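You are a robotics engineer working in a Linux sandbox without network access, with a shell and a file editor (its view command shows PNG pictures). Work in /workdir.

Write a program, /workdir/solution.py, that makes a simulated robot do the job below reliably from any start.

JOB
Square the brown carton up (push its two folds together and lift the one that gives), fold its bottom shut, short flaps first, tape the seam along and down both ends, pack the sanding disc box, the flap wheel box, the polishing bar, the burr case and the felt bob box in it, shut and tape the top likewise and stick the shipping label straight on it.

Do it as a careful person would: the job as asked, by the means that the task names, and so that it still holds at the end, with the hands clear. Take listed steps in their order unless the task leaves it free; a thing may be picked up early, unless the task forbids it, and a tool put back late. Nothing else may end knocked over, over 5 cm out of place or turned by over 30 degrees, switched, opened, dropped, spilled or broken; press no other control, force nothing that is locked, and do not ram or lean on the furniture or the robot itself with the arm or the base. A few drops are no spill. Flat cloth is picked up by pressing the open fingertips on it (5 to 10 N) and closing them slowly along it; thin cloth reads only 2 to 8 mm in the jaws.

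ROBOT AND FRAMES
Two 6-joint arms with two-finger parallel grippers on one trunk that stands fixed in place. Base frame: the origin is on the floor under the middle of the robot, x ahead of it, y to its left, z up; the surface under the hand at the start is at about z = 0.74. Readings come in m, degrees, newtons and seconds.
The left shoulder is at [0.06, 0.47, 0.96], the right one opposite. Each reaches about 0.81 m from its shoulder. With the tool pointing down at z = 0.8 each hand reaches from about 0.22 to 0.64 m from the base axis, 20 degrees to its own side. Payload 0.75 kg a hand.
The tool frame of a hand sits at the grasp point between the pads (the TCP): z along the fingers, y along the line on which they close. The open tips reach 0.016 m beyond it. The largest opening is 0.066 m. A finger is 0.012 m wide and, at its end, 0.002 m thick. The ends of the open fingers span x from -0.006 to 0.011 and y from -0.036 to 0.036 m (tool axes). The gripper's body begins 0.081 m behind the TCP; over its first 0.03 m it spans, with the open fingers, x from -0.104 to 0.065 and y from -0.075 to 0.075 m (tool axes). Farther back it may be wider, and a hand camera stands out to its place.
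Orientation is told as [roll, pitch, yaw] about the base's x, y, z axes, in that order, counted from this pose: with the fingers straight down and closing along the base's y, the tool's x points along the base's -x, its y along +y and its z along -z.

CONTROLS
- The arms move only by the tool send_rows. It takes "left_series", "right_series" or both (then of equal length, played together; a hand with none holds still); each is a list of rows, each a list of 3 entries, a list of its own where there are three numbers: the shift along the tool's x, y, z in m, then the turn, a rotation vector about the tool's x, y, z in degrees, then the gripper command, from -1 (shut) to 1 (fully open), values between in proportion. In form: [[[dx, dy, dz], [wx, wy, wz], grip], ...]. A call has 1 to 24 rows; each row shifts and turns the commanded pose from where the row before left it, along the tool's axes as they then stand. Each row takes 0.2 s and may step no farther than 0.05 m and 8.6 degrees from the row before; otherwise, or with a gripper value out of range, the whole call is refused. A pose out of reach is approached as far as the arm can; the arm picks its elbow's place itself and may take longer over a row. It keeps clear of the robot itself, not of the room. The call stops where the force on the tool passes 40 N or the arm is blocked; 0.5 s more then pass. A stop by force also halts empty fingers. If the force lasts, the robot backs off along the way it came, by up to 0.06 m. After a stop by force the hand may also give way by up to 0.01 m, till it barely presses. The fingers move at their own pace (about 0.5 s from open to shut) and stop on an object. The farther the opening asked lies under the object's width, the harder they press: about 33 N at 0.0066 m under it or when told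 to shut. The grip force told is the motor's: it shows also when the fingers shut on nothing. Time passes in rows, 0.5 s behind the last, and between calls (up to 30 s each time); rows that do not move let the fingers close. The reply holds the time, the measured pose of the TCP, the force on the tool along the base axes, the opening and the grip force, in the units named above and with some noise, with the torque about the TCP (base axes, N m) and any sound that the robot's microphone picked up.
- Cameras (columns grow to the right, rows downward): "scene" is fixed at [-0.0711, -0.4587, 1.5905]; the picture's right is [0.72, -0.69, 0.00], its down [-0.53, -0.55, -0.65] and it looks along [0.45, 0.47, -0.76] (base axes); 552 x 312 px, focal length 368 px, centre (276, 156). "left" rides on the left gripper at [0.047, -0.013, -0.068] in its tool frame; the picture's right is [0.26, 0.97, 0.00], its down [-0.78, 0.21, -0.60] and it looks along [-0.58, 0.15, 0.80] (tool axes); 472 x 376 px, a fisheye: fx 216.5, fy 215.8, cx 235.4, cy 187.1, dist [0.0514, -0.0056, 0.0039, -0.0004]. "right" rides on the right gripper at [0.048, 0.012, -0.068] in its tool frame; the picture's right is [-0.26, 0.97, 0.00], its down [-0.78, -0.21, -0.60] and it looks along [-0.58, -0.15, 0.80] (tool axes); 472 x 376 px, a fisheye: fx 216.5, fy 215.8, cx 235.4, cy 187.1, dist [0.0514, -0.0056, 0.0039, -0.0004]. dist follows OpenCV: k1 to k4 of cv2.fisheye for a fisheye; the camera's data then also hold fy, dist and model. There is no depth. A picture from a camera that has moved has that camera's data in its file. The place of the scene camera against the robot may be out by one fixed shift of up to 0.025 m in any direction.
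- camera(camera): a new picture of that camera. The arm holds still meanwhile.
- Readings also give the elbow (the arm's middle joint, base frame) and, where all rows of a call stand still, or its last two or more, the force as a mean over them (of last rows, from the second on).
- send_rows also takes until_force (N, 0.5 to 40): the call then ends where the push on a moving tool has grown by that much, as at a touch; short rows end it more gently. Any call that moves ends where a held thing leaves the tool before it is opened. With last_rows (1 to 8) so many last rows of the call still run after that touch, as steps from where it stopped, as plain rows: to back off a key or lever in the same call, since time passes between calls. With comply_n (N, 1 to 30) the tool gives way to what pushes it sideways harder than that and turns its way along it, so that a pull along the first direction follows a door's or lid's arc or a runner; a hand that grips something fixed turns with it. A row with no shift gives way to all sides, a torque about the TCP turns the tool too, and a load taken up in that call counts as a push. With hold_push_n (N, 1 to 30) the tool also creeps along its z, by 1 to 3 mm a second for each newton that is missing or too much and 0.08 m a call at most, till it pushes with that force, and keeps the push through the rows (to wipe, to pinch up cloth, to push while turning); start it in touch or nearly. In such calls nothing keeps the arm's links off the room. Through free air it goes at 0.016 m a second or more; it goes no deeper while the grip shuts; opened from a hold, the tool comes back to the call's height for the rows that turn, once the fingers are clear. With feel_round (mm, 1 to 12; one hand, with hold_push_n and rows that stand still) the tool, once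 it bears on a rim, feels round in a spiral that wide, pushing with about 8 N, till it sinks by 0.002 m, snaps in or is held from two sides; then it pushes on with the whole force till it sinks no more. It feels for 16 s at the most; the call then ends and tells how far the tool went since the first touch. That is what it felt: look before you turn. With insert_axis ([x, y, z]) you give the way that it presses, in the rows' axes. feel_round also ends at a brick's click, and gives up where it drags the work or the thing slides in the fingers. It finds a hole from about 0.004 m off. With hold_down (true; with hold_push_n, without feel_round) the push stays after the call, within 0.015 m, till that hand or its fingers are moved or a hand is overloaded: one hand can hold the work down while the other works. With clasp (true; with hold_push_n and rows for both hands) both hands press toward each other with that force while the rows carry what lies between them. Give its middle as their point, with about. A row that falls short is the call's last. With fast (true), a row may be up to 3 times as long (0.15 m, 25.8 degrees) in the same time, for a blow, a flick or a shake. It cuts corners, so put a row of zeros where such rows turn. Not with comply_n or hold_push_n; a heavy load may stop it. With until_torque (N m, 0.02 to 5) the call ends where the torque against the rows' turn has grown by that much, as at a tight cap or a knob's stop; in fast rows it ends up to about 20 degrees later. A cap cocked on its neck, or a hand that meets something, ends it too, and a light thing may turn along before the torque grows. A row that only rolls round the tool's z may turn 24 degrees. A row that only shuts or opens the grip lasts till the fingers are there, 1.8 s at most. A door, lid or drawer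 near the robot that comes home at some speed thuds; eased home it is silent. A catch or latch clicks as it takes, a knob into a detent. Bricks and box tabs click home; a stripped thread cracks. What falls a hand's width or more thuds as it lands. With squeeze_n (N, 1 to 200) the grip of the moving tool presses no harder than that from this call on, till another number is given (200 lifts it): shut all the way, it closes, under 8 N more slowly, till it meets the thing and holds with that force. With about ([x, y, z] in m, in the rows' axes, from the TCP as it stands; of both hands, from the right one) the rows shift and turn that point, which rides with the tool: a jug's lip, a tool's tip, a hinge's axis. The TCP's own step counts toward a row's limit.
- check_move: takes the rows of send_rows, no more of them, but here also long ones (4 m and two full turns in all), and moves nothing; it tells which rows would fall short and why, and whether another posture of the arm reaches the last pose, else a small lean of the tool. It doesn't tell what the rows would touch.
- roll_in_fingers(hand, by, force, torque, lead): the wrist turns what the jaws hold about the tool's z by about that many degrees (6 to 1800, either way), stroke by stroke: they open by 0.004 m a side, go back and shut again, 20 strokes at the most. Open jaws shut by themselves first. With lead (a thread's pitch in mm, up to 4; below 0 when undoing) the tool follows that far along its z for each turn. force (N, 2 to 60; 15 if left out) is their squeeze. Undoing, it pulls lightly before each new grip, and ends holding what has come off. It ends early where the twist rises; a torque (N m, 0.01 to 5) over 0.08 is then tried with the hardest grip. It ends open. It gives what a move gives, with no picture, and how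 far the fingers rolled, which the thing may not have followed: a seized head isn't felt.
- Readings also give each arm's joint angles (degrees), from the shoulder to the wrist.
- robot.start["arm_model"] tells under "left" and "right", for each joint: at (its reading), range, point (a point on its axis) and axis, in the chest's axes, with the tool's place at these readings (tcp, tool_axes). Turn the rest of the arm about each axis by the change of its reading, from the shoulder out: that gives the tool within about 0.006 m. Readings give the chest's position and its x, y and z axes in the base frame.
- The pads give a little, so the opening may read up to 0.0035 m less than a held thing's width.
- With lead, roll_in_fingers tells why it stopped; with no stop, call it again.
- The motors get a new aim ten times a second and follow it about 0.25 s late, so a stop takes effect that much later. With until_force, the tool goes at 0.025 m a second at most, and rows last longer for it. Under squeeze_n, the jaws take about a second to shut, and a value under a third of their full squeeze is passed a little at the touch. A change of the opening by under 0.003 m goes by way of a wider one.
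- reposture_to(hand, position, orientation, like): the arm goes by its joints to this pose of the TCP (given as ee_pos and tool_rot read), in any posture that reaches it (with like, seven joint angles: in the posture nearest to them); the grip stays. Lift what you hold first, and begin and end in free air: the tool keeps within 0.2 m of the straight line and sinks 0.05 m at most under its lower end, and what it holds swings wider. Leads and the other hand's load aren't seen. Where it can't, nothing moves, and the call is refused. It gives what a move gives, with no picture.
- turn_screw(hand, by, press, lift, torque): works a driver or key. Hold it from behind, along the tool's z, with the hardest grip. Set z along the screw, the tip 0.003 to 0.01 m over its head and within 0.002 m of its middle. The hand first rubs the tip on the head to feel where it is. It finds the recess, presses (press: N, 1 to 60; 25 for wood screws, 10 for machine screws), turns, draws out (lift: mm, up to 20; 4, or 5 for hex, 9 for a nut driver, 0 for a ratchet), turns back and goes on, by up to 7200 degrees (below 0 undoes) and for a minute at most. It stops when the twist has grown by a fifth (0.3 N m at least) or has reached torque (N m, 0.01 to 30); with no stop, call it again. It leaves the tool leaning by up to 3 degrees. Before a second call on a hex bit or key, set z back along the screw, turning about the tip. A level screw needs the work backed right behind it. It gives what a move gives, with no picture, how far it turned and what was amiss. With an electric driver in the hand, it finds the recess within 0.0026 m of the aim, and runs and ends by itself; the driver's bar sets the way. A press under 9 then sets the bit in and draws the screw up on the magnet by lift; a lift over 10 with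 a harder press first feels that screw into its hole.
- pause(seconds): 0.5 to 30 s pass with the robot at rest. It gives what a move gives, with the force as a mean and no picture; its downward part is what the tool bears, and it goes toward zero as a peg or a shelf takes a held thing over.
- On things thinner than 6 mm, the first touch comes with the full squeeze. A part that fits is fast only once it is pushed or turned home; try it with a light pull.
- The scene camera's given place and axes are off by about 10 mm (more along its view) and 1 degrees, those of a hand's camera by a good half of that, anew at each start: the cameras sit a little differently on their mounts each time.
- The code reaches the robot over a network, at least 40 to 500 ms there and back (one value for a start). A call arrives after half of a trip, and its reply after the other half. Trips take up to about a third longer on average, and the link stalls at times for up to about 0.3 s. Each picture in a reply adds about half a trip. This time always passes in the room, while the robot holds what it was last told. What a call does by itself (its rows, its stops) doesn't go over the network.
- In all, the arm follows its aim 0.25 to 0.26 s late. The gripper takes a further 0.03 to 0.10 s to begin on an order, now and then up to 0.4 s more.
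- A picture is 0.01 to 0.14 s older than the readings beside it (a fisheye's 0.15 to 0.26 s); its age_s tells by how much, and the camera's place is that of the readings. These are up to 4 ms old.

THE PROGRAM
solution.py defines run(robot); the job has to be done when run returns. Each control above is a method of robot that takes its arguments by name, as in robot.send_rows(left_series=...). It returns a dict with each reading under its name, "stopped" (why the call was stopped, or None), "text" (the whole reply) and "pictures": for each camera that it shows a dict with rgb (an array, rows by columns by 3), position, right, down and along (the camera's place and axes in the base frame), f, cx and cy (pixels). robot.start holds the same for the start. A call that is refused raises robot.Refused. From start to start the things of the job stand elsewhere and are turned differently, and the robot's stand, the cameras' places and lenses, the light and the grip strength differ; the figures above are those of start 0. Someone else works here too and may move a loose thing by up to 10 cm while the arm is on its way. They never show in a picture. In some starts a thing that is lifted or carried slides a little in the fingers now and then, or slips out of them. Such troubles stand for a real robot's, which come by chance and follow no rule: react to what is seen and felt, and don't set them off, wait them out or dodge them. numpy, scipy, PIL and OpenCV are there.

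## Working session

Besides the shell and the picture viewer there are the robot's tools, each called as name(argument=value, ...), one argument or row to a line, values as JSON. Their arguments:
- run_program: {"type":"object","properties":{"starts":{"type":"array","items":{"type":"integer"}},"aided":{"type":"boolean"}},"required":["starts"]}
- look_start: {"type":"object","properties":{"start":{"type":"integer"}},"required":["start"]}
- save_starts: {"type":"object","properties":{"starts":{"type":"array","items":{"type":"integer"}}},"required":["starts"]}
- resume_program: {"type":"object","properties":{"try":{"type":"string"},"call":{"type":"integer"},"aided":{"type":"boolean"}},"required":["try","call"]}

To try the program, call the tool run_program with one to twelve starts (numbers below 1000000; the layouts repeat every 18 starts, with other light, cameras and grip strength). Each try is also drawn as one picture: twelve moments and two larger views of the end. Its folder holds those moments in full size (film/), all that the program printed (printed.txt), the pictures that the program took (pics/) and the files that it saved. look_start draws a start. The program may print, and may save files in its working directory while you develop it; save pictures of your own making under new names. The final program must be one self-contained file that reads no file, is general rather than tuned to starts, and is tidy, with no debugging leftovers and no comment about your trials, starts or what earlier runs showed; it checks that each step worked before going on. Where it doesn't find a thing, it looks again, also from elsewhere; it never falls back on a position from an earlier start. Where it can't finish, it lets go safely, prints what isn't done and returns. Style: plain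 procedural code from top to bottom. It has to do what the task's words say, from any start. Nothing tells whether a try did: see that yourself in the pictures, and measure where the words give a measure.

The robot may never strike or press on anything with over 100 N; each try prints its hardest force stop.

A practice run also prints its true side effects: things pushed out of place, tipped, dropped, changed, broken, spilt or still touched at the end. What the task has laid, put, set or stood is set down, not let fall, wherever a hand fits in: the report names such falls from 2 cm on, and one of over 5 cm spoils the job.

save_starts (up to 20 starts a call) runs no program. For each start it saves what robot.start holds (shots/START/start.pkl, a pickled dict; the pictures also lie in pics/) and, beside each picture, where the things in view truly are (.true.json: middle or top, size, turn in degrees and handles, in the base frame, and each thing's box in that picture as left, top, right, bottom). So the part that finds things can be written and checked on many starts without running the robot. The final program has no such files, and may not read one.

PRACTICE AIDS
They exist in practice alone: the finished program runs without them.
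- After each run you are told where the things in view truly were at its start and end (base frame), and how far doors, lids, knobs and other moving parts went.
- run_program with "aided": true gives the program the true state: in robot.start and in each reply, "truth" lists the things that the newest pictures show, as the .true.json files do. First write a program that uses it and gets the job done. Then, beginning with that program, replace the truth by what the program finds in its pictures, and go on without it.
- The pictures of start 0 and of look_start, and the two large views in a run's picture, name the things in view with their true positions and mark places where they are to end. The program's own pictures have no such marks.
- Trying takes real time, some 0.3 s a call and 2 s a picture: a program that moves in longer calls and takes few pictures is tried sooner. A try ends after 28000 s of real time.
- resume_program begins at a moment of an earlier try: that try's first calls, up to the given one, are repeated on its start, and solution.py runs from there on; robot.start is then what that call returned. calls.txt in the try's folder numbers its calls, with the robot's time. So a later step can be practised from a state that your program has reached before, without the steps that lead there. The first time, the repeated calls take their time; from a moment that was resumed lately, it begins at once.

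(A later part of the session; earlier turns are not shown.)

```bash
cd /workdir && cat src/a_motion.py
```

```text
"""Makes up a flat carton, packs five things in it, tapes it shut and labels it.

Lengths are in metres and angles in degrees. A pose is a 4 x 4 matrix. The carton's own frame lies at its
middle: x along the seam, y across it, z out through the top.
"""
import itertools
import math
from contextlib import suppress
from functools import partial
from types import SimpleNamespace

import cv2
import numpy as np
from scipy import ndimage
from scipy.interpolate import interp1d
from scipy.optimize import differential_evolution
from scipy.spatial.transform import Rotation

S = SimpleNamespace()           # all that is known of the robot and the room during one run


class Trouble(Exception):
    """A step did not go as it should."""


# ---------------------------------------------------------------- geometry

EX, EY, UP = np.eye(3)
ZERO = np.zeros(3)
TABLE = 0.74


def vec(*values):
    return np.array(values, float)


def norm(v):
    return np.sqrt(np.sum(np.square(v), axis=-1))


def unit(v):
    return v / (norm(v)[..., None] + 1e-12)


def sin(angle):
    return np.sin(np.radians(angle))


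def cos(angle):
    return np.cos(np.radians(angle))


def atan(y, x):
    return np.degrees(np.arctan2(y, x))


def wrap(angle, period=360):
    return (angle + period / 2) % period - period / 2


def grid(xs, ys, zs):
    return np.array([(x, y, z) for x in xs for y in ys for z in zs], float)


def shifted(*offset):
    T = np.eye(4)
    T[:3, 3] = offset[0] if len(offset) == 1 else offset
    return T


def turned(axis, angle=1.0):
    T = np.eye(4)
    T[:3, :3] = cv2.Rodrigues(np.radians(axis * float(angle)))[0]
    return T


def spin(axis, angles):
    """Rotation matrices about the x, y or z axis (0, 1, 2) for an array of angles."""
    R = np.zeros(np.shape(angles) + (3, 3))
    i, j = (axis + 1) % 3, (axis + 2) % 3
    c, s = cos(angles), sin(angles)
    R[..., axis, axis], R[..., i, i], R[..., j, j], R[..., j, i], R[..., i, j] = 1, c, c, s, -s
    return R


def placed(x, y, yaw, z=TABLE):
    return shifted(x, y, z) @ turned(UP, yaw)


def pointing(azimuth, elevation, roll=0):
    """Tool axes for fingers that point along the azimuth and down by the elevation, unrolled with the camera below."""
    return turned(UP, azimuth) @ turned(EY, 90 + elevation) @ turned(UP, roll)


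def inverse(T):
    return np.linalg.inv(T)


def apply(T, points):
    return points @ T[:3, :3].T + T[:3, 3]


def rotation_of(T):
    return np.degrees(cv2.Rodrigues(T[:3, :3])[0].ravel())


def yaw_of(T):
    return atan(T[1, 0], T[0, 0])


def between(A, B, shares):
    """Poses at these shares of the straight way from A to B."""
    turn = rotation_of(A.T @ B)
    return [shifted((B[:3, 3] - A[:3, 3]) * t) @ A @ turned(turn, t) if t < 1 else B for t in shares]


def strides(poses, step, turn):
    """The number of steps that each leg of a run of poses needs."""
    A, B = np.asarray(poses[:-1]), np.asarray(poses[1:])
    angle = np.degrees(np.arccos(np.clip(((A * B)[:, :3, :3].sum((1, 2)) - 1) / 2, -1, 1)))
    return np.maximum(norm((B - A)[:, :3, 3]) / step, angle / turn)


def best_figures(cost, guess, lowest, highest, rounds):
    """Searches between the bounds for the figures with the least cost."""
    lowest, highest = vec(*lowest), vec(*highest)
    guess = np.clip(guess, lowest, highest)
    free = highest > lowest

    def full(shares):
        x = guess.copy()
        x[free] = lowest[free] + shares * (highest - lowest)[free]
        return x

    result = differential_evolution(lambda shares: cost(full(shares)), [(0, 1)] * free.sum(), maxiter=rounds, tol=0.002,
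                                    popsize=max(3, 24 // free.sum()), x0=(guess - lowest)[free] / (highest - lowest)[free],
                                    mutation=(0.4, 0.9), polish=False, seed=S.random)
    return full(result.x), result.fun


def good_figures(cost, guess, lowest, highest, standards):
    """Searches afresh and then closely round what it found, with a lower standard each time, until the cost meets it."""
    best, span = (guess, np.inf), np.subtract(highest, lowest) / 12
    for standard in standards:
        x, _ = best_figures(cost, guess, lowest, highest, 40)
        best = min(best, best_figures(cost, x, np.maximum(x - span, lowest), np.minimum(x + span, highest), 15),
                   key=lambda found: found[1])
        if best[1] < standard:
            break
    return best


# ---------------------------------------------------------------- the arms

HANDS = ('left', 'right')
OTHER = {'left': 'right', 'right': 'left'}
SIDE = {'left': -1, 'right': 1}
SHOULDER = {'left': vec(0.06, 0.47, 0.96), 'right': vec(0.06, -0.47, 0.96)}
JOINT_SIGN = {'left': vec(-1, 1, 1, -1, 1, -1), 'right': np.ones(6)}
UPPER_ARM, FOREARM, HAND_LENGTH, ELBOW_KINK = 0.3059, 0.3, 0.1997, 11.23
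LOWEST = vec(-120, -60, 28, -168, -100, -168)
HIGHEST = vec(120, 66, 165, 168, 108, 168)
EASE = vec(10, 5, 15, 10, 10, 10)               # a joint this far from its limit is at ease
STRAIGHT = 9                                    # a wrist that is bent less than this cannot follow a line
STIFFNESS = vec(160, 140, 180, 45, 100, 15)     # N m per radian that a joint lies off its aim
LADEN_REACH = 0.572                             # with the wrist farther out, the shoulder cannot raise the tape gun
OPEN = 0.066
TIP = 0.016


def links(Q, base):
    """Elbow, wrist and tool axes for joint angles Q."""
    waist = spin(2, Q[..., 0])
    fore = waist @ spin(1, Q[..., 1] + Q[..., 2])
    elbow = base + UPPER_ARM * (waist @ spin(1, Q[..., 1] + ELBOW_KINK))[..., 2]
    return elbow, elbow + FOREARM * fore[..., 2], fore @ spin(2, Q[..., 3]) @ spin(1, Q[..., 4]) @ spin(2, Q[..., 5])


def tool_pose(Q, base):
    _, wrist, R = links(Q, base)
    T = np.zeros(Q.shape[:-1] + (4, 4))
    T[..., :3, :3], T[..., :3, 3], T[..., 3, 3] = R, wrist + HAND_LENGTH * R[..., 2], 1
    return T


def joints_for(hand, T, wrist_side=1):
    """Joint angles for tool poses, with the wrist bent to that side. Out of reach, the elbow falls below its range."""
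    T = np.asarray(T)
    wrist = T[..., :3, 3] - HAND_LENGTH * T[..., :3, 2] - S.base[hand]
    reach = norm(wrist)
    bend = np.degrees(np.arccos(np.clip((reach ** 2 - UPPER_ARM ** 2 - FOREARM ** 2) / (2 * UPPER_ARM * FOREARM), -1, 1)))
    waist = atan(wrist[..., 1], wrist[..., 0])
    lift = atan(norm(wrist[..., :2]), wrist[..., 2]) - atan(FOREARM * sin(bend), UPPER_ARM + FOREARM * cos(bend))
    M = np.swapaxes(spin(2, waist) @ spin(1, lift + bend), -1, -2) @ T[..., :3, :3]
    short = 1000 * np.maximum(0, reach - UPPER_ARM - FOREARM)
    N = M * wrist_side
    return np.stack([waist, lift - ELBOW_KINK, bend + ELBOW_KINK - short, atan(N[..., 1, 2], N[..., 0, 2]),
                     wrist_side * atan(norm(M[..., :2, 2]), M[..., 2, 2]), atan(N[..., 2, 1], -N[..., 2, 0])], -1)


def joint_margins(Q):
    """How far a run of postures keeps from the limits, from a straight wrist and from jumps; 1 is ample."""
    return np.r_[np.minimum(Q - LOWEST, HIGHEST - Q).min(0) / EASE, (np.abs(Q[:, 4]).min() - STRAIGHT) / 10,
                 max(-1, (80 - np.abs(np.diff(Q, axis=0)).max(initial=0)) / 25)]


def tightness(margins):
    """Next to nothing for margins of 1 and more, UNFIT and more for any below 0."""
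    return np.where(margins > 0, np.exp(-2 * np.abs(margins)) + 3 * np.exp(-8 * np.abs(margins)), UNFIT * (1 - margins)).sum(-1)


def postures(hand, poses):
    """The easier of the two runs of postures that give these tool poses."""
    Q = joints_for(hand, poses)
    flipped = np.column_stack([Q[:, :3], wrap(Q[:, 3:] * [1, -1, 1] + [180, 0, 180])])
    return min(Q, flipped, key=lambda run: tightness(joint_margins(run)) + np.abs(run[0] - S.q[hand]).max() / 1000)


def jacobian(q, point):
    """Row i: how a point given in the tool's frame moves per radian of joint i."""
    elbow, wrist, R = links(q, ZERO)
    across = vec(-sin(q[0]), cos(q[0]), 0)
    axes = [UP, across, across, unit(wrist - elbow), R @ vec(sin(q[5]), cos(q[5]), 0), R[:, 2]]
    return np.cross(axes, wrist + R @ (point + HAND_LENGTH * UP) - [ZERO, ZERO, elbow, wrist, wrist, wrist])


def bearing(hand, point):
    return atan(point[1] - SHOULDER[hand][1], point[0] - SHOULDER[hand][0])


def readings(hand):
    return np.delete(S.last[hand + '_joint angles'], 2) * JOINT_SIGN[hand]


def measured_joints(hand):
    return readings(hand) + S.errors[hand][:6]


def measured(hand):
    return tool_pose(measured_joints(hand), S.base[hand])


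def meant(hand):
    return tool_pose(S.q[hand], S.base[hand])


def trailing(hand, q):
    """How far the joints stay behind their aims, from friction and the arm's weight."""
    _, wrist, R = links(q, ZERO)
    reach = (wrist + 0.1 * R[:, 2]) @ vec(cos(q[0]), sin(q[0]), 0)
    friction = vec(0.16, 0.37 + 1.7 * reach, 0.43, 0.15, 0.2, 0.1)
    return S.way[hand] * friction + vec(0, -0.25 - 2.4 * reach, -0.35, 0, 0, 0) + S.bias[hand]


def aim_for(hand, q, push):
    """The joint aims that hold the arm at q while it bears its load and pushes with that force."""
    load = S.load[hand]
    torque = jacobian(q, load.tip) @ push + jacobian(q, load.centre) @ UP * load.weight
    return q - S.errors[hand][:6] + trailing(hand, q) + np.degrees(torque / STIFFNESS)


def take_readings_as_aims():
    for hand in HANDS:
        S.aim[hand], S.q[hand] = readings(hand), measured_joints(hand)
        S.way[hand], S.push[hand] = np.zeros(6), ZERO


def reposture(hand, q):
    """In free air: goes to a posture close by. This also sets the commanded pose, from which the rows count."""
    aim = aim_for(hand, q, ZERO)
    T = tool_pose(aim, SHOULDER[hand])
    angles = Rotation.from_matrix((T @ turned(EY, 180))[:3, :3]).as_euler('xyz', degrees=True)
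    try:
        S.last = S.robot.reposture_to(hand=hand, position=T[:3, 3].tolist(), orientation=angles.tolist(),
                                      like=np.insert(aim * JOINT_SIGN[hand], 2, 0).tolist())
    except S.robot.Refused:
        return False
    S.aim[hand], S.q[hand] = aim, q
    if S.last['stopped'] or np.abs(readings(hand) - aim).max() > 15:
        take_readings_as_aims()
        return False
    return True


def play(rows, leeway=1.0, **options):
    """Runs the hands' equally long lists of (joint angles, push, opening), as long as the hands keep within the leeway."""
    aims = {hand: [np.r_[S.aim[hand], S.q[hand], S.opening[hand]]] for hand in rows}
    for moment in zip(*rows.values()):
        legs = {}
        for hand, (q, push, opening) in zip(rows, moment):
            S.way[hand], S.push[hand] = np.clip(S.way[hand] + (q - aims[hand][-1][6:12]) / 0.15, -1, 1), push
            legs[hand] = np.array([np.r_[aims[hand][-1][:12], opening], np.r_[aim_for(hand, q, push), q, opening]])
        count = int(max(strides(tool_pose(leg[:, :6], ZERO), 0.047, 8.2)[0] for leg in legs.values())) + 2
        for hand in rows:
            aims[hand] += list(np.linspace(*legs[hand], count)[1:])
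    for first in range(0, len(next(iter(aims.values()))) - 1, 24):
        series = {}
        for hand in rows:
            part = np.array(aims[hand][first:first + 25])
            poses = tool_pose(part[:, :6], ZERO)
            series[hand + '_series'] = [[D[:3, 3].tolist(), rotation_of(D).tolist(), float(min(1, 2 * opening / OPEN - 1))]
                                        for D, opening in zip(inverse(poses[:-1]) @ poses[1:], part[1:, 12])]
            S.aim[hand], S.q[hand], S.opening[hand] = part[-1, :6], part[-1, 6:12], part[-1, 12]
        S.last = S.robot.send_rows(**series, **options)
        S.rips += str(S.last.get('heard')).count('rip')
        if S.last['stopped'] or 'out of reach' in S.last['text']:
            take_readings_as_aims()
            raise Trouble('an arm was stopped on its way')
        if any(has_lost_load(hand) for hand in rows):
            raise Trouble('a thing has slipped out of the fingers')
        if max(norm(lag_of(hand)) for hand in rows) > leeway:
            raise Trouble('a hand has not met what it should')


def lag_of(hand):
    return (measured(hand) - meant(hand))[:3, 3]


def stay(hands, rows=1, **options):
    play({hand: [(S.q[hand], S.push[hand], S.opening[hand])] * rows for hand in hands}, **options)


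def set_jaws(hand, opening, **options):
    S.opening[hand] = opening
    stay([hand], 3, **options)
    return S.last[hand + '_grip_width']


def grip(hand, it, width, force):
    if abs(set_jaws(hand, 0, squeeze_n=force) - width) > 0.006:
        let_go(hand, min(OPEN, width + 0.025))
        raise Trouble('the fingers have missed the %s' % it.name)


def take_up(hand, it, load):
    S.load[hand] = load
    del S.blocks[it.name]


def let_go(hand, opening):
    S.load[hand] = load_of()
    set_jaws(hand, opening, squeeze_n=200)


def has_lost_load(hand):
    return S.load[hand].weight > 0 and S.last[hand + '_grip_width'] < 0.01


def wait(seconds):
    S.last = S.robot.pause(seconds=seconds)


def learn_lag(hands, gain=0.4):
    """In free air: takes what the joints still lack into their later aims."""
    for hand in hands:
        S.bias[hand] = S.bias[hand] + gain * np.clip(S.q[hand] - measured_joints(hand), -1, 1)


# ---------------------------------------------------------------- scripts
# A script is a list of beats. In a beat, hands go straight to an act each: a pose, an opening and a push.

def act(pose, opening=0.0, push=ZERO):
    return SimpleNamespace(pose=pose, opening=opening, push=push)


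def touch(point, axes, opening=0.0, push=ZERO, x=0.0025, y=0.0):
    """The act that has the spot (x, y) of the fingers' ends at the point."""
    return act(shifted(point) @ axes @ shifted(-x, -y, -TIP), opening, push)


def beat(step=0.03, rows=1, **acts):
    """The hands go no farther than step in a row of 0.2 s, and take at least so many rows."""
    return SimpleNamespace(step=step, rows=rows, acts=acts)


def both(act_of, *figures, step=0.03, rows=1):
    return beat(step, rows, **{hand: act_of(SIDE[hand], *figures) for hand in HANDS})


def set_at(T, script):
    return [beat(b.step, b.rows, **{hand: act(T @ a.pose, a.opening, T[:3, :3] @ a.push) for hand, a in b.acts.items()})
            for b in script]


def trace(script, rough=True):
    """For each hand of the first beat: its poses, pushes and openings, row by row or in rough steps."""
    now = script[0].acts
    rows = {hand: [(a.pose, a.push, a.opening)] for hand, a in now.items()}
    for b in script[1:]:
        then = {**now, **b.acts}
        step, turn, count = (0.06, 25, 1) if rough else (b.step, 7.5, b.rows)
        count = max(count, *(math.ceil(strides([now[hand].pose, a.pose], step, turn)[0] - 0.01) for hand, a in b.acts.items()))
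        shares = np.arange(1, count + 1) / count
        for hand, a in now.items():
            rows[hand] += [(T, a.push + (then[hand].push - a.push) * t, then[hand].opening)
                           for T, t in zip(between(a.pose, then[hand].pose, shares), shares)]
        now = then
    return {hand: [np.array(column) for column in zip(*rows[hand])] for hand in rows}


def perform(script, leeway=0.024, **options):
    """Plays a script on from where the hands are."""
    start = beat(**{hand: act(meant(hand), S.opening[hand], S.push[hand]) for b in script for hand in b.acts})
    rows = {}
    for hand, (poses, pushes, openings) in trace([start] + script, rough=False).items():
        Q = joints_for(hand, poses, np.sign(S.q[hand][4]))
        if np.abs(np.diff(Q, axis=0)).max() > 60 or (Q[1:] < LOWEST - 8).any() or (Q[1:] > HIGHEST + 4).any():
            raise Trouble('the %s arm cannot go straight to where it is needed' % hand)
        rows[hand] = list(zip(Q, pushes, openings))[1:]
    play(rows, leeway, **options)


def go_to_start(script):
    """Brings the hands round all obstacles to the first beat, in postures that suit the whole script."""
    for hand, a in script[0].acts.items():
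        S.opening[hand] = a.opening
    travel({hand: postures(hand, poses)[0] for hand, (poses, _, _) in trace(script).items()})


def go_open(poses):
    go_to_start([beat(**{hand: act(T, OPEN) for hand, T in poses.items()})])


def rest(*hands):
    go_open({hand: REST[hand] for hand in hands})


def carry_out(script, later=()):
    """Plays a script that later beats may follow. Its second beat is still in free air, and serves to correct the aims."""
    go_to_start([*script, *later])
    perform(script[1:2])
    learn_lag(script[1].acts, 0.7)
    if script[2:]:
        perform(script[2:])


# ---------------------------------------------------------------- keeping clear

FINGERS = np.vstack([grid(xs, [-y, y], [z]) for xs, y, z in (([-4, 8], 2, 16), ([-12, 12], 10, -4), ([-20, 0, 17], 17, -22),
                                                             ([-26, 0, 22], 23, -38), ([-32, 0, 27], 29, -55))]) / 1000
HAND_BODY = np.vstack([grid([-35, 15], [-75, -38, 0, 38, 75], [-77, -105]), grid([-104, -70], [-21, 21], [-83, -128]),
                       grid([60], [-28, 28], [-68, -90])]) / 1000
WRIST = grid([0], [0], [-0.135, -0.165])
ARM_RADIUS = 0.04
ROBOT_PARTS = [(shifted(0, 0, 0.6), vec(0.19, 0.7, 0.238)),
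               (shifted(0.05, 0.47, 0.9), vec(0.09, 0.08, 0.1)), (shifted(0.05, -0.47, 0.9), vec(0.09, 0.08, 0.1))]
BENCH_TOP = np.eye(4), vec(2, 2, TABLE)
SWEEP = vec(1, 1, 0.8, 0.4, 0.4, 0.25)          # roughly how far a degree of each joint moves the hand
UNFIT = 10                                      # the strain from which on a plan cannot be carried out
REST = {hand: shifted(0.32, -0.45 * SIDE[hand], 1.0) @ pointing(0, 90) for hand in HANDS}


def load_of(points=np.zeros((0, 3)), weight=0.0, centre=ZERO, tip=TIP * UP):
    """What a hand carries, in the tool's frame. Pushes act at the tip."""
    return SimpleNamespace(points=points, weight=weight, centre=centre, tip=tip)


def body(hand, Q, opening, load):
    """Points on the fingers, the hand and its load, and balls along the arm, with their radii."""
    elbow, wrist, R = links(Q, S.base[hand])
    tool = np.vstack([FINGERS, HAND_BODY, load.points, WRIST]) + HAND_LENGTH * UP
    kink = S.base[hand] + 0.3 * (spin(2, Q[:, 0]) @ spin(1, Q[:, 1]))[..., 2]
    arm = wrist[:, None] + (elbow - wrist)[:, None] * np.arange(7)[:, None] / 6
    centres = np.concatenate([wrist[:, None] + tool @ R.transpose(0, 2, 1), arm, kink[:, None]], axis=1)
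    centres[:, :len(FINGERS)] += np.sign(FINGERS[:, 1:2]) * (R[:, :, 1].T * opening / 2).T[:, None]
    return centres, np.repeat([0, ARM_RADIUS], [len(tool) - 2, 10])


def gaps(centres, radii, blocks):
    """For each set of balls and each block (pose, half sizes): the gap between them, or a lower bound if it is wide."""
    points, out = centres.reshape(-1, 3).T.copy(), np.full((len(centres), len(blocks)), 0.04)
    low, high = points.min(1) - 0.08, points.max(1) + 0.08
    for k, (T, half) in enumerate(blocks):
        if (np.abs(np.clip(T[:3, 3], low, high) - T[:3, 3]) <= np.abs(T[:3, :3]) @ half).all():
            d = np.abs(T[:3, :3].T @ (points - T[:3, 3:])) - half[:, None]
            distance = np.sqrt(np.square(np.maximum(d, 0)).sum(0)) + np.minimum(d.max(0), 0)
            out[:, k] = (distance.reshape(len(centres), -1) - radii).min(1)
    return out


def gap_between(left, right):
    (a, ra), (b, rb) = left, right
    squares = (a * a).sum(2)[:, :, None] + (b * b).sum(2)[:, None] - 2 * a @ b.transpose(0, 2, 1)
    return (np.sqrt(np.abs(squares)) - ra[:, None] - rb).min((1, 2)) - 0.01


def blocks_but(*names):
    return ROBOT_PARTS + [block for name, blocks in S.blocks.items() if name not in names for block in blocks]


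def strain(traces, blocks, T=np.eye(4), loads=None):
    """How near a traced script, set at T, comes to the joints' limits, the blocks, the table and the other arm."""
    margins, bodies = [], []
    for hand, (poses, _, openings) in traces.items():
        Q, load = postures(hand, T @ poses), (loads or {}).get(hand, load_of())
        bodies.append(body(hand, Q, openings, load))
        if load.weight > 2:
            margins.append((LADEN_REACH - norm(links(Q, ZERO)[1][:, :2]).max()) / 0.03)
        lowest = bodies[-1][0][:, len(FINGERS):len(FINGERS) + len(HAND_BODY), 2].min()
        margins += [*joint_margins(Q), (lowest - TABLE - 0.003) / 0.006, *((gaps(*bodies[-1], blocks).min(0) - 0.002) / 0.012)]
    if len(bodies) == 2:
        margins.append(gap_between(*bodies).min() / 0.012)
    return tightness(np.array(margins))


def easiest(script_of, choices, awkwardness, blocks):
    """Of the scripts for all choices of figures, the one with the least strain and awkwardness, and that sum."""
    least, best = np.inf, None
    for figures in sorted(itertools.product(*choices), key=lambda figures: np.abs(figures) @ awkwardness):
        cost = np.abs(figures) @ awkwardness
        if cost < least:
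            script = script_of(*figures)
            cost += strain(trace(script), blocks)
            if cost < least:
                least, best = cost, script
    return least, best


def way_round(start, goal):
    """Postures of both arms to pass on the way from start to goal, so that they touch nothing."""
    blocks, moving = blocks_but() + [BENCH_TOP], (start != goal).any(1)[:, None]

    def lack(way):
        Q = np.concatenate([np.linspace(a, b, 4 + int(np.abs((b - a) * SWEEP).max() / 2.5)) for a, b in zip(way, way[1:])])
        bodies = [body(hand, Q[:, i], S.opening[hand], S.load[hand]) for i, hand in enumerate(HANDS)]
        room = np.column_stack([gaps(*bodies[i], blocks) for i in np.flatnonzero(moving)] + [gap_between(*bodies) - 0.015])
        gone = np.r_[0, np.abs(np.diff(Q, axis=0) * SWEEP).max((1, 2)).cumsum()][:, None] * 0.001
        return (np.minimum(0.025, np.minimum(room[0] + gone, room[-1] + gone[-1] - gone) - 0.005) - room).max()

    best = lack([start, goal]), [start, goal]
    for k in range(500):
        if best[0] <= 0:
            break
        if k > 100 and k % 2 and len(best[1]) > 2:
            middle = [q + S.random.normal(size=q.shape) * 4 / SWEEP * moving for q in best[1][1:-1]]
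        else:
            shares = [S.random.uniform(*span, (2, 1)) for span in ([(0, 1)] if k % 3 else [(0, 0.4), (0.6, 1)])]
            middle = [start + (goal - start) * t + moving * min(1.6, 0.3 + k / 60)
                      * (S.random.normal(size=start.shape) * [12, 10, 14, 10, 12, 10] - [0, 20, 0, 0, 0, 0]) for t in shares]
        way = [start] + [np.where(moving, np.clip(q, LOWEST + 8, HIGHEST - 3), q) for q in middle] + [goal]
        best = min(best, (lack(way), way), key=lambda tried: tried[0])
    if best[0] > 0.02:
        raise Trouble('there is no free way for the arms')
    return best[1]


def travel(goals):
    """Takes arms through free air to a posture each, easing off at the start and the end."""
    goals = {hand: q for hand, q in goals.items() if np.abs(q - S.q[hand]).max() > 0.3}
    if not goals:
        return stay(HANDS, 2)
    start = np.array([S.q[hand] for hand in HANDS])
    way, times = np.array(way_round(start, np.array([goals.get(hand, S.q[hand]) for hand in HANDS]))), [0]
    for a, b in zip(way, way[1:]):
        poses = tool_pose(np.linspace(a, b, 11), ZERO)
        rows = max(np.abs(b - a).max() / 12, *(10 * strides(poses[:, i], 0.044, 7.6).max() for i in (0, 1)))
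        times.append(times[-1] + 0.01 + rows * (1 + max(S.load[hand].weight for hand in goals) / 8))
    pace = np.r_[0, np.convolve(np.ones(math.ceil(times[-1])), [1, 2, 2, 1, 0]).cumsum()]
    path = interp1d(np.divide(times, times[-1]), way, axis=0)(pace / pace[-1])
    sides = np.where(path[..., 4] < 0, -1, 1)
    path[1:-2, :, 4] = (sides * np.maximum(np.abs(path[..., 4]), 7))[1:-2]
    for part in np.split(path, np.flatnonzero(np.diff(sides, axis=0).any(1)) + 1):
        for i, hand in enumerate(HANDS):
            if part[0, i, 4] * S.q[hand][4] < 0 and not reposture(hand, part[0, i]):
                raise Trouble('the %s wrist does not bend the other way' % hand)
        play({hand: [(q, ZERO, S.opening[hand]) for q in part[:, i]] for i, hand in enumerate(HANDS) if hand in goals})
    learn_lag(goals)


def wall_at(y):
    return shifted(0, y + 1, 0), vec(2, 1, 3)


def begin(robot):
    S.robot, S.last, S.random = robot, robot.start, np.random.default_rng(0)
    S.base, S.packed, S.gun_home, S.rips, S.cocked = dict(SHOULDER), [], None, 0, 2.5
    S.q, S.aim, S.way, S.push, S.mount, S.lens, S.gain, S.fingers, S.pose = ({} for _ in range(9))
    S.errors = {hand: np.zeros(15) for hand in HANDS}
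    S.bias = {hand: np.zeros(6) for hand in HANDS}
    S.opening = {hand: OPEN for hand in HANDS}
    S.load = {hand: load_of() for hand in HANDS}
    S.blocks = {'unseen': [(shifted(0, 0, TABLE), vec(2, 2, 0.09)), (shifted(1, 0, TABLE), vec(0.4, 2, 0.28))],
                'wall': [wall_at(0.58)]}
    take_readings_as_aims()
```

```bash
cd /workdir && cat src/d_carton.py && cat dev/harness.py
```

```text
# ---------------------------------------------------------------- squaring up

def carton_points(box):
    """Points along the edges of the walls and flaps, in the carton's upright frame."""
    spots = grid([-1, -0.5, 0, 0.5, 1], [1], [-1, 1])
    return apply(inverse(level_frame(box)), np.vstack([apply(T, spots * half) for T, half in carton_blocks(box)]))


def crowding(points, blocks, least=0.004):
    return tightness((gaps(points[None], 0, blocks)[0] - least) / 0.012)


def squaring(opened, style, floor=0.0):
    """Raises the right fold against the left hand, then bends the tube well past square so that it stays open.

    The frame lies on the table under the left fold; opened is the angle that the short walls have at the start.
    A fold gives only if it is pushed right on its crease, so the right fingertip first feels for the table: floor.
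    """
    def left(x, z, tilt, push=ZERO):
        return touch(vec(x, 0, z), pointing(skew, 90 - tilt, left_roll), 0, push)

    def right(angle, x=0.0, z=0.0, tilt=15, push=ZERO, finger=1):
        fold = 2 * vec(HALF_LENGTH + HALF_WIDTH * cos(angle), 0, HALF_WIDTH * sin(angle)) + [-0.006, 0, floor + 0.004]
        axes = turned(EX, 15 * (finger < 0)) @ pointing(180, 90 - tilt, right_roll)
        return touch(fold + [x, 0, z], axes, OPEN, push, y=-finger * sin(right_roll) * OPEN / 2)

    def tilt(angle):
        return np.interp(angle, [60, 65, 85, 98], [first_tilt, first_tilt + 3, 46, 50])

    def squeeze(angle, step, rows=1):
        force = np.interp(angle, [7, 12, 25, 40, 60], [16, 14, 8, 4, 2]) * EX
        return beat(step, rows, left=left(-0.006, 0, tilt(angle), force - 2 * UP), right=right(angle, push=-force))

    first_tilt, skew, left_roll, right_roll = *style[:2], *np.copysign(90, style[2:])
    room, low = max(0, 0.11 * cos(opened) - 0.01), -0.0102 * (opened < 4)
    feeling = [beat(step, left=left(-0.006, z, tilt(opened), -force * UP), right=right(opened, 0.014, low + z, push=-force * UP))
               for z, step, force in ((0.09, 0, 0), (0.013, 0.015, 0), (0, 0.003, 2))]
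    lifting = [beat(0.003, right=right(opened, 0.011)), beat(0.003, right=right(opened)), squeeze(opened, 0.004, 4),
               *(squeeze(angle, 0.002 + angle / 5000) for angle in (7, 12, 25) if angle > opened)]
    bending = [*(squeeze(angle, 0.01) for angle in (40, 50, 60) if angle > opened),
               beat(0.003, left=left(-0.006, 0.008, tilt(opened) + 2, 2 * EX)),
               *(beat(0.012, left=left(room - 0.006, 0.01, tilt(angle), 2 * EX), right=right(angle, room, z, push=-2 * EX))
                 for angle, z in ((65, -0.003), (85, -0.007), (98, -0.012)) if angle > opened),
               beat(0.003, right=right(98, room, -0.018, 10, -2 * EX)),
               beat(left=left(room - 0.05, 0.06, 46)), beat(left=left(room - 0.18, 0.17, 36)),
               *(beat(0.008, right=right(angle, room - 0.065, 0.001, 0, -force * UP, -1))
                 for angle, force in ((110, 5), (120, 5), (130, 6), (136, 8)))]
    leaving = [beat(0.01, right=right(angle, room - 0.06, z, 0, finger=-1))
               for angle, z in ((130, 0.004), (115, 0.006), (100, 0.011), (90, 0.036))]
    return feeling, lifting, bending, leaving


def dragging(start, goal, style):
    """Two fingertips press on the flat carton and draw it along."""
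    def finger(side, share, z, force):
        hand = HANDS[side > 0]
        along, across, elevation = style[3:] if side > 0 else style[:3]
        point = apply(placed(*(start + (goal - start) * share)), vec(side * along, across, z))
        return touch(point, pointing(bearing(hand, point), elevation), 0, -force * UP, x=0.0085)

    return [both(finger, 0, 0.08, 0), both(finger, 0, 0.025, 0, step=0.015), both(finger, 0, 0.007, 0, step=0.004),
            both(finger, 0, 0.006, 5, rows=2), both(finger, 0.5, 0.006, 5, step=0.006), both(finger, 1, 0.006, 5, step=0.006),
            both(finger, 1, 0.02, 0, step=0.005), both(finger, 1, 0.08, 0)]


def open_carton():
    """Squares the carton up, or first draws it to where both folds can be got at."""
    box, blocks, opened = S.box, blocks_but('carton'), 90 - S.box[SHEAR]
    swept = grid(np.linspace(-0.185, 0.185, 15), np.linspace(-0.124, 0.124, 11), [0.025])

    def fold_frame(x):
        return placed(*x[:3]) @ shifted(-HALF_LENGTH - HALF_WIDTH * cos(opened), x[3], 0)

    def cost(x):
        return (strain(trace(sum(squaring(opened, x[4:])[:3], [])), blocks, fold_frame(x))
                + crowding(apply(placed(*x[:3]), swept), blocks, 0) + tightness(vec(x[0] - S.edge - 0.06) / 0.02)
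                + norm((x - plain) * [4, 4, 0.01, 5, 0.01, 0.01, 0, 0]))

    def scripts(floor=0.0):
        return [set_at(fold_frame(here), part) for part in squaring(opened, here[4:], floor)]

    def span():
        return norm((measured('right') - measured('left'))[:2, 3])

    plain, lowest, highest = np.r_[box[:3], 0, 33, 0, 1, 1], [-0.038, 27, -30, -1, -1], [0.038, 35, 30, 1, 1]
    here, here_cost = best_figures(cost, plain, [*box[:3], *lowest], [*box[:3], *highest], 15)
    if opened < 8 and here_cost > 2.5 + 4 * S.drags:
        there, there_cost = good_figures(cost, here, [0.3, -0.08, -120, *lowest], [0.56, 0.16, -60, *highest], (1.5, 2, 2.5, 3))
        if there_cost < here_cost - 0.5:
            style, _ = best_figures(lambda y: strain(trace(dragging(box[:3], there[:3], y)), blocks) + norm(y[1::3]) * 8,
                                    [0.1, 0, 80] * 2, [0.07, -0.03, 65] * 2, [0.14, 0.03, 85] * 2, 6)
            S.drags += 1
            return work(dragging(box[:3], there[:3], style), changed(box, slice(3), there[:3]))
    go_to_start(sum(scripts(), []))
    if review([take_view(hand) for hand in HANDS]):
        return
    middle = apply(placed(*box[:3]), 0.025 * cos(opened) * EX)
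    work(scripts()[0], changed(box, [0, 1, SHEAR], [middle[0], middle[1], 0]), sum(scripts()[1:], []))
    _, lifting, bending, leaving = scripts(np.clip(lag_of('right')[2] - 0.0015, -0.003, 0.003))
    perform(lifting[:1])
    learn_lag(['right'], 1)
    perform(lifting[1:3])
    before = span()
    perform(lifting[2:])
    if opened < 8 and before - span() < 0.009:
        perform(lifting[::-1])
        raise Trouble('the folds do not give')
    perform(bending)
    wait(20 if opened < 60 else 10)
    perform(leaving)


# ---------------------------------------------------------------- turning and shifting the carton

def tipped(box):
    """The carton after a quarter turn that takes its top away from the robot."""
    upper, lower = (np.full(4, 90.0 * (box[end].mean() > 45)) for end in (UPPER, LOWER))
    return np.r_[box[:3], 0, upper, lower, 0] if box[ROLL] else np.r_[box[:3], 0, lower, upper, 90]


def carton_way(box, goal):
    """The poses through which the carton's upright frame is taken to the goal: first along the bench, then over."""
    before, after = (level_frame(b)[2, 3] - TABLE for b in (box, goal))
    way = [placed(*(box + (goal - box) * t)[:3], TABLE + before) for t in np.linspace(0, 1, 2 + int(abs(goal[2] - box[2]) / 10))]
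    return way + [placed(*goal[:3], TABLE + before * cos(tip) + after * sin(tip)) @ turned(EX, -tip)
                  for tip in range(15, 91, 15) if box[ROLL] != goal[ROLL]]


def clasping(way, lift, force, opening, style):
    """Both hands press on the end walls and take the carton along its way.

    The carton can swing between the fingertips, so they press on it above the middle of the side that is to be up.
    """
    up = way[-1][2, :3]

    def hand(side, T, rise, gap, push):
        cone, lean = style[2:4] if side > 0 else style[:2]
        axes = turned(EX, atan(-up[1], up[2]) / 2 - lean) @ pointing(90 + 90 * side, cone)
        pose = touch(side * (HALF_LENGTH + BOARD + gap) * EX + style[4] * up, axes, x=-0.0035).pose
        return act(shifted(0, 0, rise) @ T @ pose, opening, -side * push * T[:3, 0])

    return [both(hand, way[0], 0.07, 0.028, 0), both(hand, way[0], 0, 0.014, 0, step=0.018), both(hand, way[0], 0, 0, 0, step=0.004),
            both(hand, way[0], 0, -0.002, force, rows=3), *(both(hand, T, lift, -0.002, force, step=0.01, rows=2) for T in way),
            both(hand, way[-1], -0.001, -0.002, force, step=0.003), both(hand, way[-1], 0, 0.008, 0, step=0.003),
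            both(hand, way[-1], 0.07, 0.028, 0, step=0.018)]


def job(*scripts, **loads):
    """A piece of work on the carton: for a place of the carton, it gives the strain of each of the ways to do it."""
    ways = [trace(script) for script in scripts]
    return lambda station: [strain(traces, blocks_but('carton'), station, loads) for traces in ways]


def move_carton(goal, jobs):
    """Brings the carton, shaped like goal, to the place that suits the next jobs best."""
    box, blocks, points, walls = S.box, blocks_but('carton'), carton_points(S.box), carton_blocks(S.box)
    if box[ROLL] == goal[ROLL]:
        manner, heights = (0.002, 7, 0.05) if S.packed else (0.008, 5, 0.05), (0.004, 0.028)
    else:
        manner, heights = (0.012, 5, 0.012), (0.035, 0.055) if goal[ROLL] else (0.025, 0.029)

    def cost(x):
        way = carton_way(box, changed(goal, slice(3), x[:3]))
        script = clasping(way, *manner, x[3:])
        hands = np.vstack([apply(a.pose, HAND_BODY) for a in script[2].acts.values()])
        return (strain(trace(script), blocks) + crowding(hands, walls, 0)
                + crowding(np.vstack([apply(T, points) for T in way[1:]]), blocks) + tightness(vec(x[0] - S.edge - 0.055) / 0.03)
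                + sum(min(task(placed(*x[:3], way[-1][2, 3]))) for task in jobs))

    x, least = good_figures(cost, [*box[:3], 42, 0, 42, 0, 0], [0.31, -0.1, -110, 30, -40, 30, -40, heights[0]],
                            [0.52, 0.14, -12, 65, 30, 65, 30, heights[1]], (3, 5, UNFIT, UNFIT))
    if least > 3 * UNFIT:
        raise Trouble('there is no place for the carton at which the work can go on')
    goal = changed(goal, [0, 1, 2, SHEAR], [*x[:3], 0])
    work(clasping(carton_way(box, goal), *manner, x[3:]), goal)


def tip_carton(*jobs):
    goal = tipped(S.box)
    work_until(lambda: S.box[ROLL] == goal[ROLL], move_carton, goal, jobs)


def shift_carton(*jobs):
    def worst():
        return max(min(task(level_frame(S.box))) for task in jobs)

    if worst() > 3:
        work_until(lambda: worst() < 2 * UNFIT, lambda: move_carton(S.box, jobs))


# ---------------------------------------------------------------- flaps

def on_flap(wall, angle, radius, off=0.003):
    """A spot on an upper flap, off outside its inner face, and the direction that folds the flap in."""
    T = wall_frames(0)[wall] @ shifted(0, 0, SHORT_HINGE if wall < 2 else LONG_HINGE) @ turned(EX, angle)
    return apply(T, vec(0, off, radius)), -T[:3, 1]


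def short_folding():
    """Both short flaps are bent far in, as they spring back."""
    def hand(side, angle, elevation, radius, force):
        spot, inward = on_flap(int(side < 0), angle, radius)
        return touch(spot, pointing(90 + 90 * side, elevation), 0.045, force * inward, x=-0.0035 if angle < elevation else 0.0085)

    stages = [(0, 30, 0.046, 0), (20, 33, 0.046, 3), (45, 35, 0.04, 4), (70, 35, 0.038, 4), (90, 38, 0.034, 5),
              (105, 46, 0.03, 6), (118, 52, 0.028, 7), (131, 53, 0.028, 8)]
    return ([both(hand, -40, 30, 0.07, 0), both(hand, -20, 30, 0.046, 0, step=0.01), *(both(hand, *s, step=0.004) for s in stages)],
            [both(hand, 90, 50, 0.032, 0, step=0.005), both(hand, 45, 45, 0.05, 0, step=0.01), both(hand, -30, 40, 0.1, 0)])


def spreading():
    """Both long flaps are bent outward, to let the hands in."""
    def hand(side, angle, radius, force):
        spot, inward = on_flap(2 + (side > 0), angle, radius, -0.003)
        return touch(spot, turned(EX, side * (angle + 20) * 0.3) @ pointing(90 + 90 * side, 60), 0, -force * inward, x=0.0085)

    return ([both(hand, 8, 0.11, 0), both(hand, 15, 0.058, 0, step=0.012),
             *(both(hand, angle, 0.058, 4, step=0.005) for angle in (-10, -30, -55, -78))],
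            [both(hand, angle, radius, 0, step=0.012) for angle, radius in ((-50, 0.058), (-20, 0.06), (-5, 0.12))])


def long_folding(lean, skew, near_done=False, far_done=False):
    """The left fingers spread between the short flaps and take them down, while the right hand folds the near long flap.

    The right hand then straddles the carton's edge, so that the carton cannot slide when the left folds the far one.
    """
    def wedge(x, z, opening=0.04):
        return touch(vec(x, 0.027, z), pointing(90, 90), opening)

    def near(angle, force=0, off=ZERO):
        spot, inward = on_flap(3, angle, max(0.046, 0.054 - angle / 4000))
        return touch(spot + off, pointing(90, 48, -90) @ turned(EY, lean), OPEN, force * inward, y=-0.034)

    def far(angle, force=0, off=ZERO):
        spot, inward = on_flap(2, angle, 0.056)
        return touch(spot + off, turned(EX, -10) @ pointing(skew, 25 + angle / 6), 0, force * inward, x=0.0085)

    beside = near(0, 0, vec(0, -0.065, -0.01))
    wedging = [beat(left=wedge(-0.14, 0.1), right=beside), beat(0.02, left=wedge(0, 0.075)), beat(0.006, left=wedge(0, 0.048)),
               beat(rows=5, left=wedge(0, 0.048, 0.061)), beat(0.004, left=wedge(0, 0.034, 0.061))]
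    leaving = [beat(rows=3, left=wedge(0, 0.034)), beat(0.012, left=wedge(0, 0.08)), beat(left=wedge(-0.13, 0.12))]
    nearer = [*(beat(0.005, right=near(angle, 4)) for angle in (0, 20, 45, 70, 90)), beat(rows=2, right=near(90, 10))]
    farther = [beat(left=far(0, 0, vec(-0.05, 0.06, 0.05))), beat(0.02, left=far(0, 0, vec(0, 0.06, -0.012))),
               *(beat(0.005, left=far(angle, 4)) for angle in (0, 20, 45, 70, 90)), beat(rows=2, left=far(90, 8))]
    if near_done or far_done:
        folding = [beat(right=beside, **farther[0].acts), farther[1], *(nearer + farther[2:] if near_done else farther[2:] + nearer)]
    else:
        folding = wedging + nearer + leaving + farther
    return folding, [beat(0.008, left=far(60), right=near(60)),
                     beat(0.02, left=far(30, 0, vec(0, 0.03, 0.04)), right=near(30, 0, vec(0, -0.04, 0.04)))]


SHORT_FOLDING, SPREADING = [short_folding()], [spreading()]


def long_foldings(*done):
    return [long_folding(0, 0, *done), long_folding(-25, 15, *done)]


def folding_job(ways):
    return job(*(folding for folding, _ in ways))


def bend(ways, seconds, flaps, angle):
    """Plays the easiest of some folding scripts on the carton and holds its end, so that the creases set."""
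    shift_carton(folding_job(ways))
    scripts = ways[np.argmin(folding_job(ways)(level_frame(S.box)))]
    folding, leaving = (set_at(level_frame(S.box), script) for script in scripts)
    work(folding, changed(S.box, flaps, angle), leaving)
    wait(seconds)
    perform(leaving)


def fold_short_flaps():
    work_until(lambda: S.box[SHORT].min() > 55, bend, SHORT_FOLDING, 12, SHORT, 81)


def spread_long_flaps():
    work_until(lambda: S.box[LONG].max() < -22, bend, SPREADING, 0.5, LONG, -37)


def fold_long_flaps():
    work_until(lambda: S.box[LONG].min() > 42, lambda: bend(long_foldings(*S.box[LONG][::-1] > 30), 12, LONG, 55))


# ================= dev harness
import pickle, base64, zlib, time, traceback
np.set_printoptions(precision=3, suppress=True, linewidth=220)
LOG, TRUTH, OUTF, N = [], {}, [], [CALL0]
def say(*a):
    if not OUTF: OUTF.append(open('out.txt', 'w'))
    OUTF[0].write('%d t%d ' % (N[0], S.last.get('t', 0)) + ' '.join(map(str, a)) + '\n'); OUTF[0].flush()
class Tap:
    def __init__(s, robot): s.r = robot; s.start = robot.start; s.Refused = robot.Refused
    def __getattr__(s, name):
        def call(**k):
            r = getattr(s.r, name)(**k); N[0] += 1
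            d = {a: b for a, b in r.items() if a not in ('pictures', 'text')}
            d['pictures'] = {c: {a: b for a, b in p.items() if a != 'rgb'} for c, p in r.get('pictures', {}).items()}
            TRUTH.update({t['name']: dict(t, call=N[0]) for t in r.get('truth', [])})
            who = [f.name for f in traceback.extract_stack()]
            LOG.append((name, dict({a: dict(getattr(S, a)) for a in ('q', 'aim', 'way', 'bias', 'push', 'opening')}, call=N[0], who=who[who.index('run'):]), d))
            if r.get('stopped') or 'out of reach' in r.get('text', ''): say('STOP', r.get('stopped'), r['text'][:160].replace('\n', ' '))
            if r.get('heard'): say('heard', r['heard'])
            return r
        return call
def true_box():
    T = {n[13:]: t for n, t in TRUTH.items() if n.startswith('brown carton')}
    if '' not in T or 'back wall' not in T: return ''
    old = lambda t: '?' * (t['call'] < N[0] - 2)
    c = (np.array(T['']['centre']) + T['back wall']['centre']) / 2
    ax = max((t for n, t in T.items() if n.endswith('flap') and n[0] in 'fb'), key=lambda t: t['call'])['axis']
    w = max((T[n] for n in T if n.endswith('wall')), key=lambda t: t['call'])
    s = '(%.1f %.1f %.0f)%s yaw %.1f tilt %s wall %s%s' % (*(c * 1000), old(T['']) or old(T['back wall']), wrap(atan(ax[1], ax[0]) + 70, 180) - 70, T[''].get('tilt'), 180 - w['now'] if 'back' in w['name'] else w['now'], old(w))
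    for end in ('bottom', 'top'):
        s += ' ' + end[0] + '[' + ' '.join('%d%s' % (T[n]['now'], old(T[n])) if n in T else '-' for n in ['%s %s flap' % (k, end) for k in ('right', 'left', 'back', 'front')]) + ']'
    return s
def show_box(b): return '(%.1f %.1f) yaw %.1f wall %.0f up%s low%s roll %d' % (b[0] * 1000, b[1] * 1000, b[2], 90 - b[3], b[UPPER].round().astype(int), b[LOWER].round().astype(int), b[ROLL])
def save_state():
    d = {k: v for k, v in vars(S).items() if k not in ('robot', 'views')}; d['last'] = {k: v for k, v in S.last.items() if k != 'pictures'}
    open('state_%d.pkl' % N[0], 'wb').write(zlib.compress(pickle.dumps(d)))
def caller(): return [f.name for f in traceback.extract_stack() if f.name not in ('work', 'carry_out', 'insist', 'caller', 'wrapped', '<lambda>', 'after_perform', 'perform')][-1]
def after(name, hook):
    f = globals()[name]
    def wrapped(*a, **k):
        t = time.process_time(); r = f(*a, **k); S.cpu = time.process_time() - t; hook(r, *a); return r
    globals()[name] = wrapped
def snap(*cams):
    for c in cams or ['scene']: S.robot.camera(camera=c)
def hands_text(hands): return ' '.join('%s err%s F%s w%.1f' % (h[0], ((measured(h) - meant(h))[:3, 3] * 1000).round().astype(int), np.round(S.last[h + '_ft_force']).astype(int), S.last[h + '_grip_width'] * 1000) for h in hands)
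def gun_text():
    g = TRUTH.get('red tape gun')
    if not g or g['call'] < N[0] or not S.load['right'].weight > 2: return ''
    M = shifted(getattr(S, 'common', ZERO)) @ measured('right'); G = M @ inverse(gun_hold()); d = unit(np.subtract(g['centre'], g['handles'][0]))
    z = unit(G[:3, 2] - d * (G[:3, 2] @ d)); x = turned(z, -10.2)[:3, :3] @ d; y = np.cross(z, x); roller = g['centre'] + .1405 * x - .0505 * y
    B = inverse(shifted(getattr(S, 'common', ZERO)) @ level_frame(S.box)); xb, zb, xg = B[:3, :3] @ x, B[:3, :3] @ z, G[:3, :3].T @ x
    A = shifted(getattr(S, 'common', ZERO)) @ tool_pose(S.aim['right'] + S.errors['right'][:6], S.base['right']) @ inverse(gun_hold())
    mm = lambda p: (p * 1000).round().astype(int)
    return 'roller%s meas%s aim%s lead %.0f tilt %d droop%+.1f pry%+.1f c%s M%s' % (mm(apply(B, roller)), mm(apply(B @ G, ROLLER)), mm(apply(B @ A, ROLLER)), atan(xb[0], -xb[2]), 90 - g.get('tilt', 0),
        atan(-xg[2], xg[0]), atan(xg[1], xg[0]), mm(apply(inverse(G), np.array(g['centre'])) - [-.0355, -.0105, 0]), (G[:3, :3].T @ S.last['right_ft_torque']).round(1))
def after_perform(r, script, *a):
    say('  ', caller(), hands_text(sorted({h for b in script for h in b.acts})), '|', true_box() if len(script) > 1 else '', gun_text())
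    if len(script) > 2 and S.step in SNAP: snap()
def after_note(r, it, pose):
    t = TRUTH.get(it.name)
    if t:
        P = placed(*t['centre'][:2], t['yaw'] + 90 * (it is LABEL), t['centre'][2]) @ shifted(vec(.0355, .0105, 0) * (it is GUN))
    say('   place', it.name, pose[:3, 3], round(yaw_of(pose)), *(['err', ((pose - P)[:3, 3] * 1000).round(1), round(wrap(yaw_of(pose) - yaw_of(P), 90), 1), 'tilt', t.get('tilt')] if t else []))
after('perform', after_perform); after('note_place', after_note)
def note_common():
    T = [TRUTH.get(n) for n in ('brown carton', 'brown carton back wall')]
    if all(t and t['call'] > N[0] - 3 for t in T) and abs(S.box[SHEAR]) < 20: S.common = np.r_[((np.array(T[0]['centre']) + T[1]['centre']) / 2)[:2] - S.box[:2], 0]
after('see_carton', lambda r, *a: (note_common(), say(' SEEN', show_box(S.box), 'cpu %.0f' % S.cpu), TRUTH and say(' TRUE', true_box()), save_state()))
after('calibrate', lambda r: say(' errors', *[S.errors[h][:6].round(1) for h in HANDS], 'bias', *[S.bias[h].round(2) for h in HANDS], '\n SEEN', show_box(S.box), '\n TRUE', true_box()))
after('see_gun_hold', lambda r: say('   hold', ((r - gun_hold())[:3, 3] * 1000).round(), round(atan(r[0, 2], -r[2, 2]) - DROOP, 1), 'est', (1000 * apply(inverse(level_frame(S.box)) @ measured('right') @ inverse(r), ROLLER)).round(), gun_text()))
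after('is_top_up', lambda r: say(' TOPUP', r))
after('label_near', lambda r, *a: say('   label', (r[:2, 3] * 1000).round(), round(yaw_of(r), 1), TRUTH.get('shipping label')))
after('is_taped', lambda r: say(' TAPED', r))
after('agreement', lambda r, it, *a: it is CARTON and S.step and say('   agreement %.2f %.2f' % r))
_trouble_init = Trouble.__init__
def _noted(self, *a): _trouble_init(self, *a); say('TROUBLE', *a, [f.name for f in traceback.extract_stack() if f.name != 'wrapped'][-6:-1])
Trouble.__init__ = _noted
def run(robot):
    if RESUME:
        vars(S).update(pickle.loads(zlib.decompress(base64.b64decode(RESUME)))); S.robot = Tap(robot)
    else:
        S.step = 0; S.last = robot.start; begin(Tap(robot)); S.packed = []
    result = 'ok'
    try:
        if 'experiment' in globals(): experiment()
        else:
            for S.step in range(S.step if FIRST is None else FIRST, min(LAST + 1, len(STEPS))):
                save_state(); say('STEP', S.step, STEPS[S.step][0]); STEPS[S.step][1]()
            S.step += 1; save_state()
            if LAST >= len(STEPS): finish()
    except Trouble as e: result = 'FAILED in %d: %s' % (S.step, e)
    except Exception: result = 'CRASH in %d' % S.step; say(traceback.format_exc()[-1200:])
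    say('END', result, 'cpu', round(time.process_time())); print(result)
    pickle.dump(LOG, open('log.pkl', 'wb'))
```

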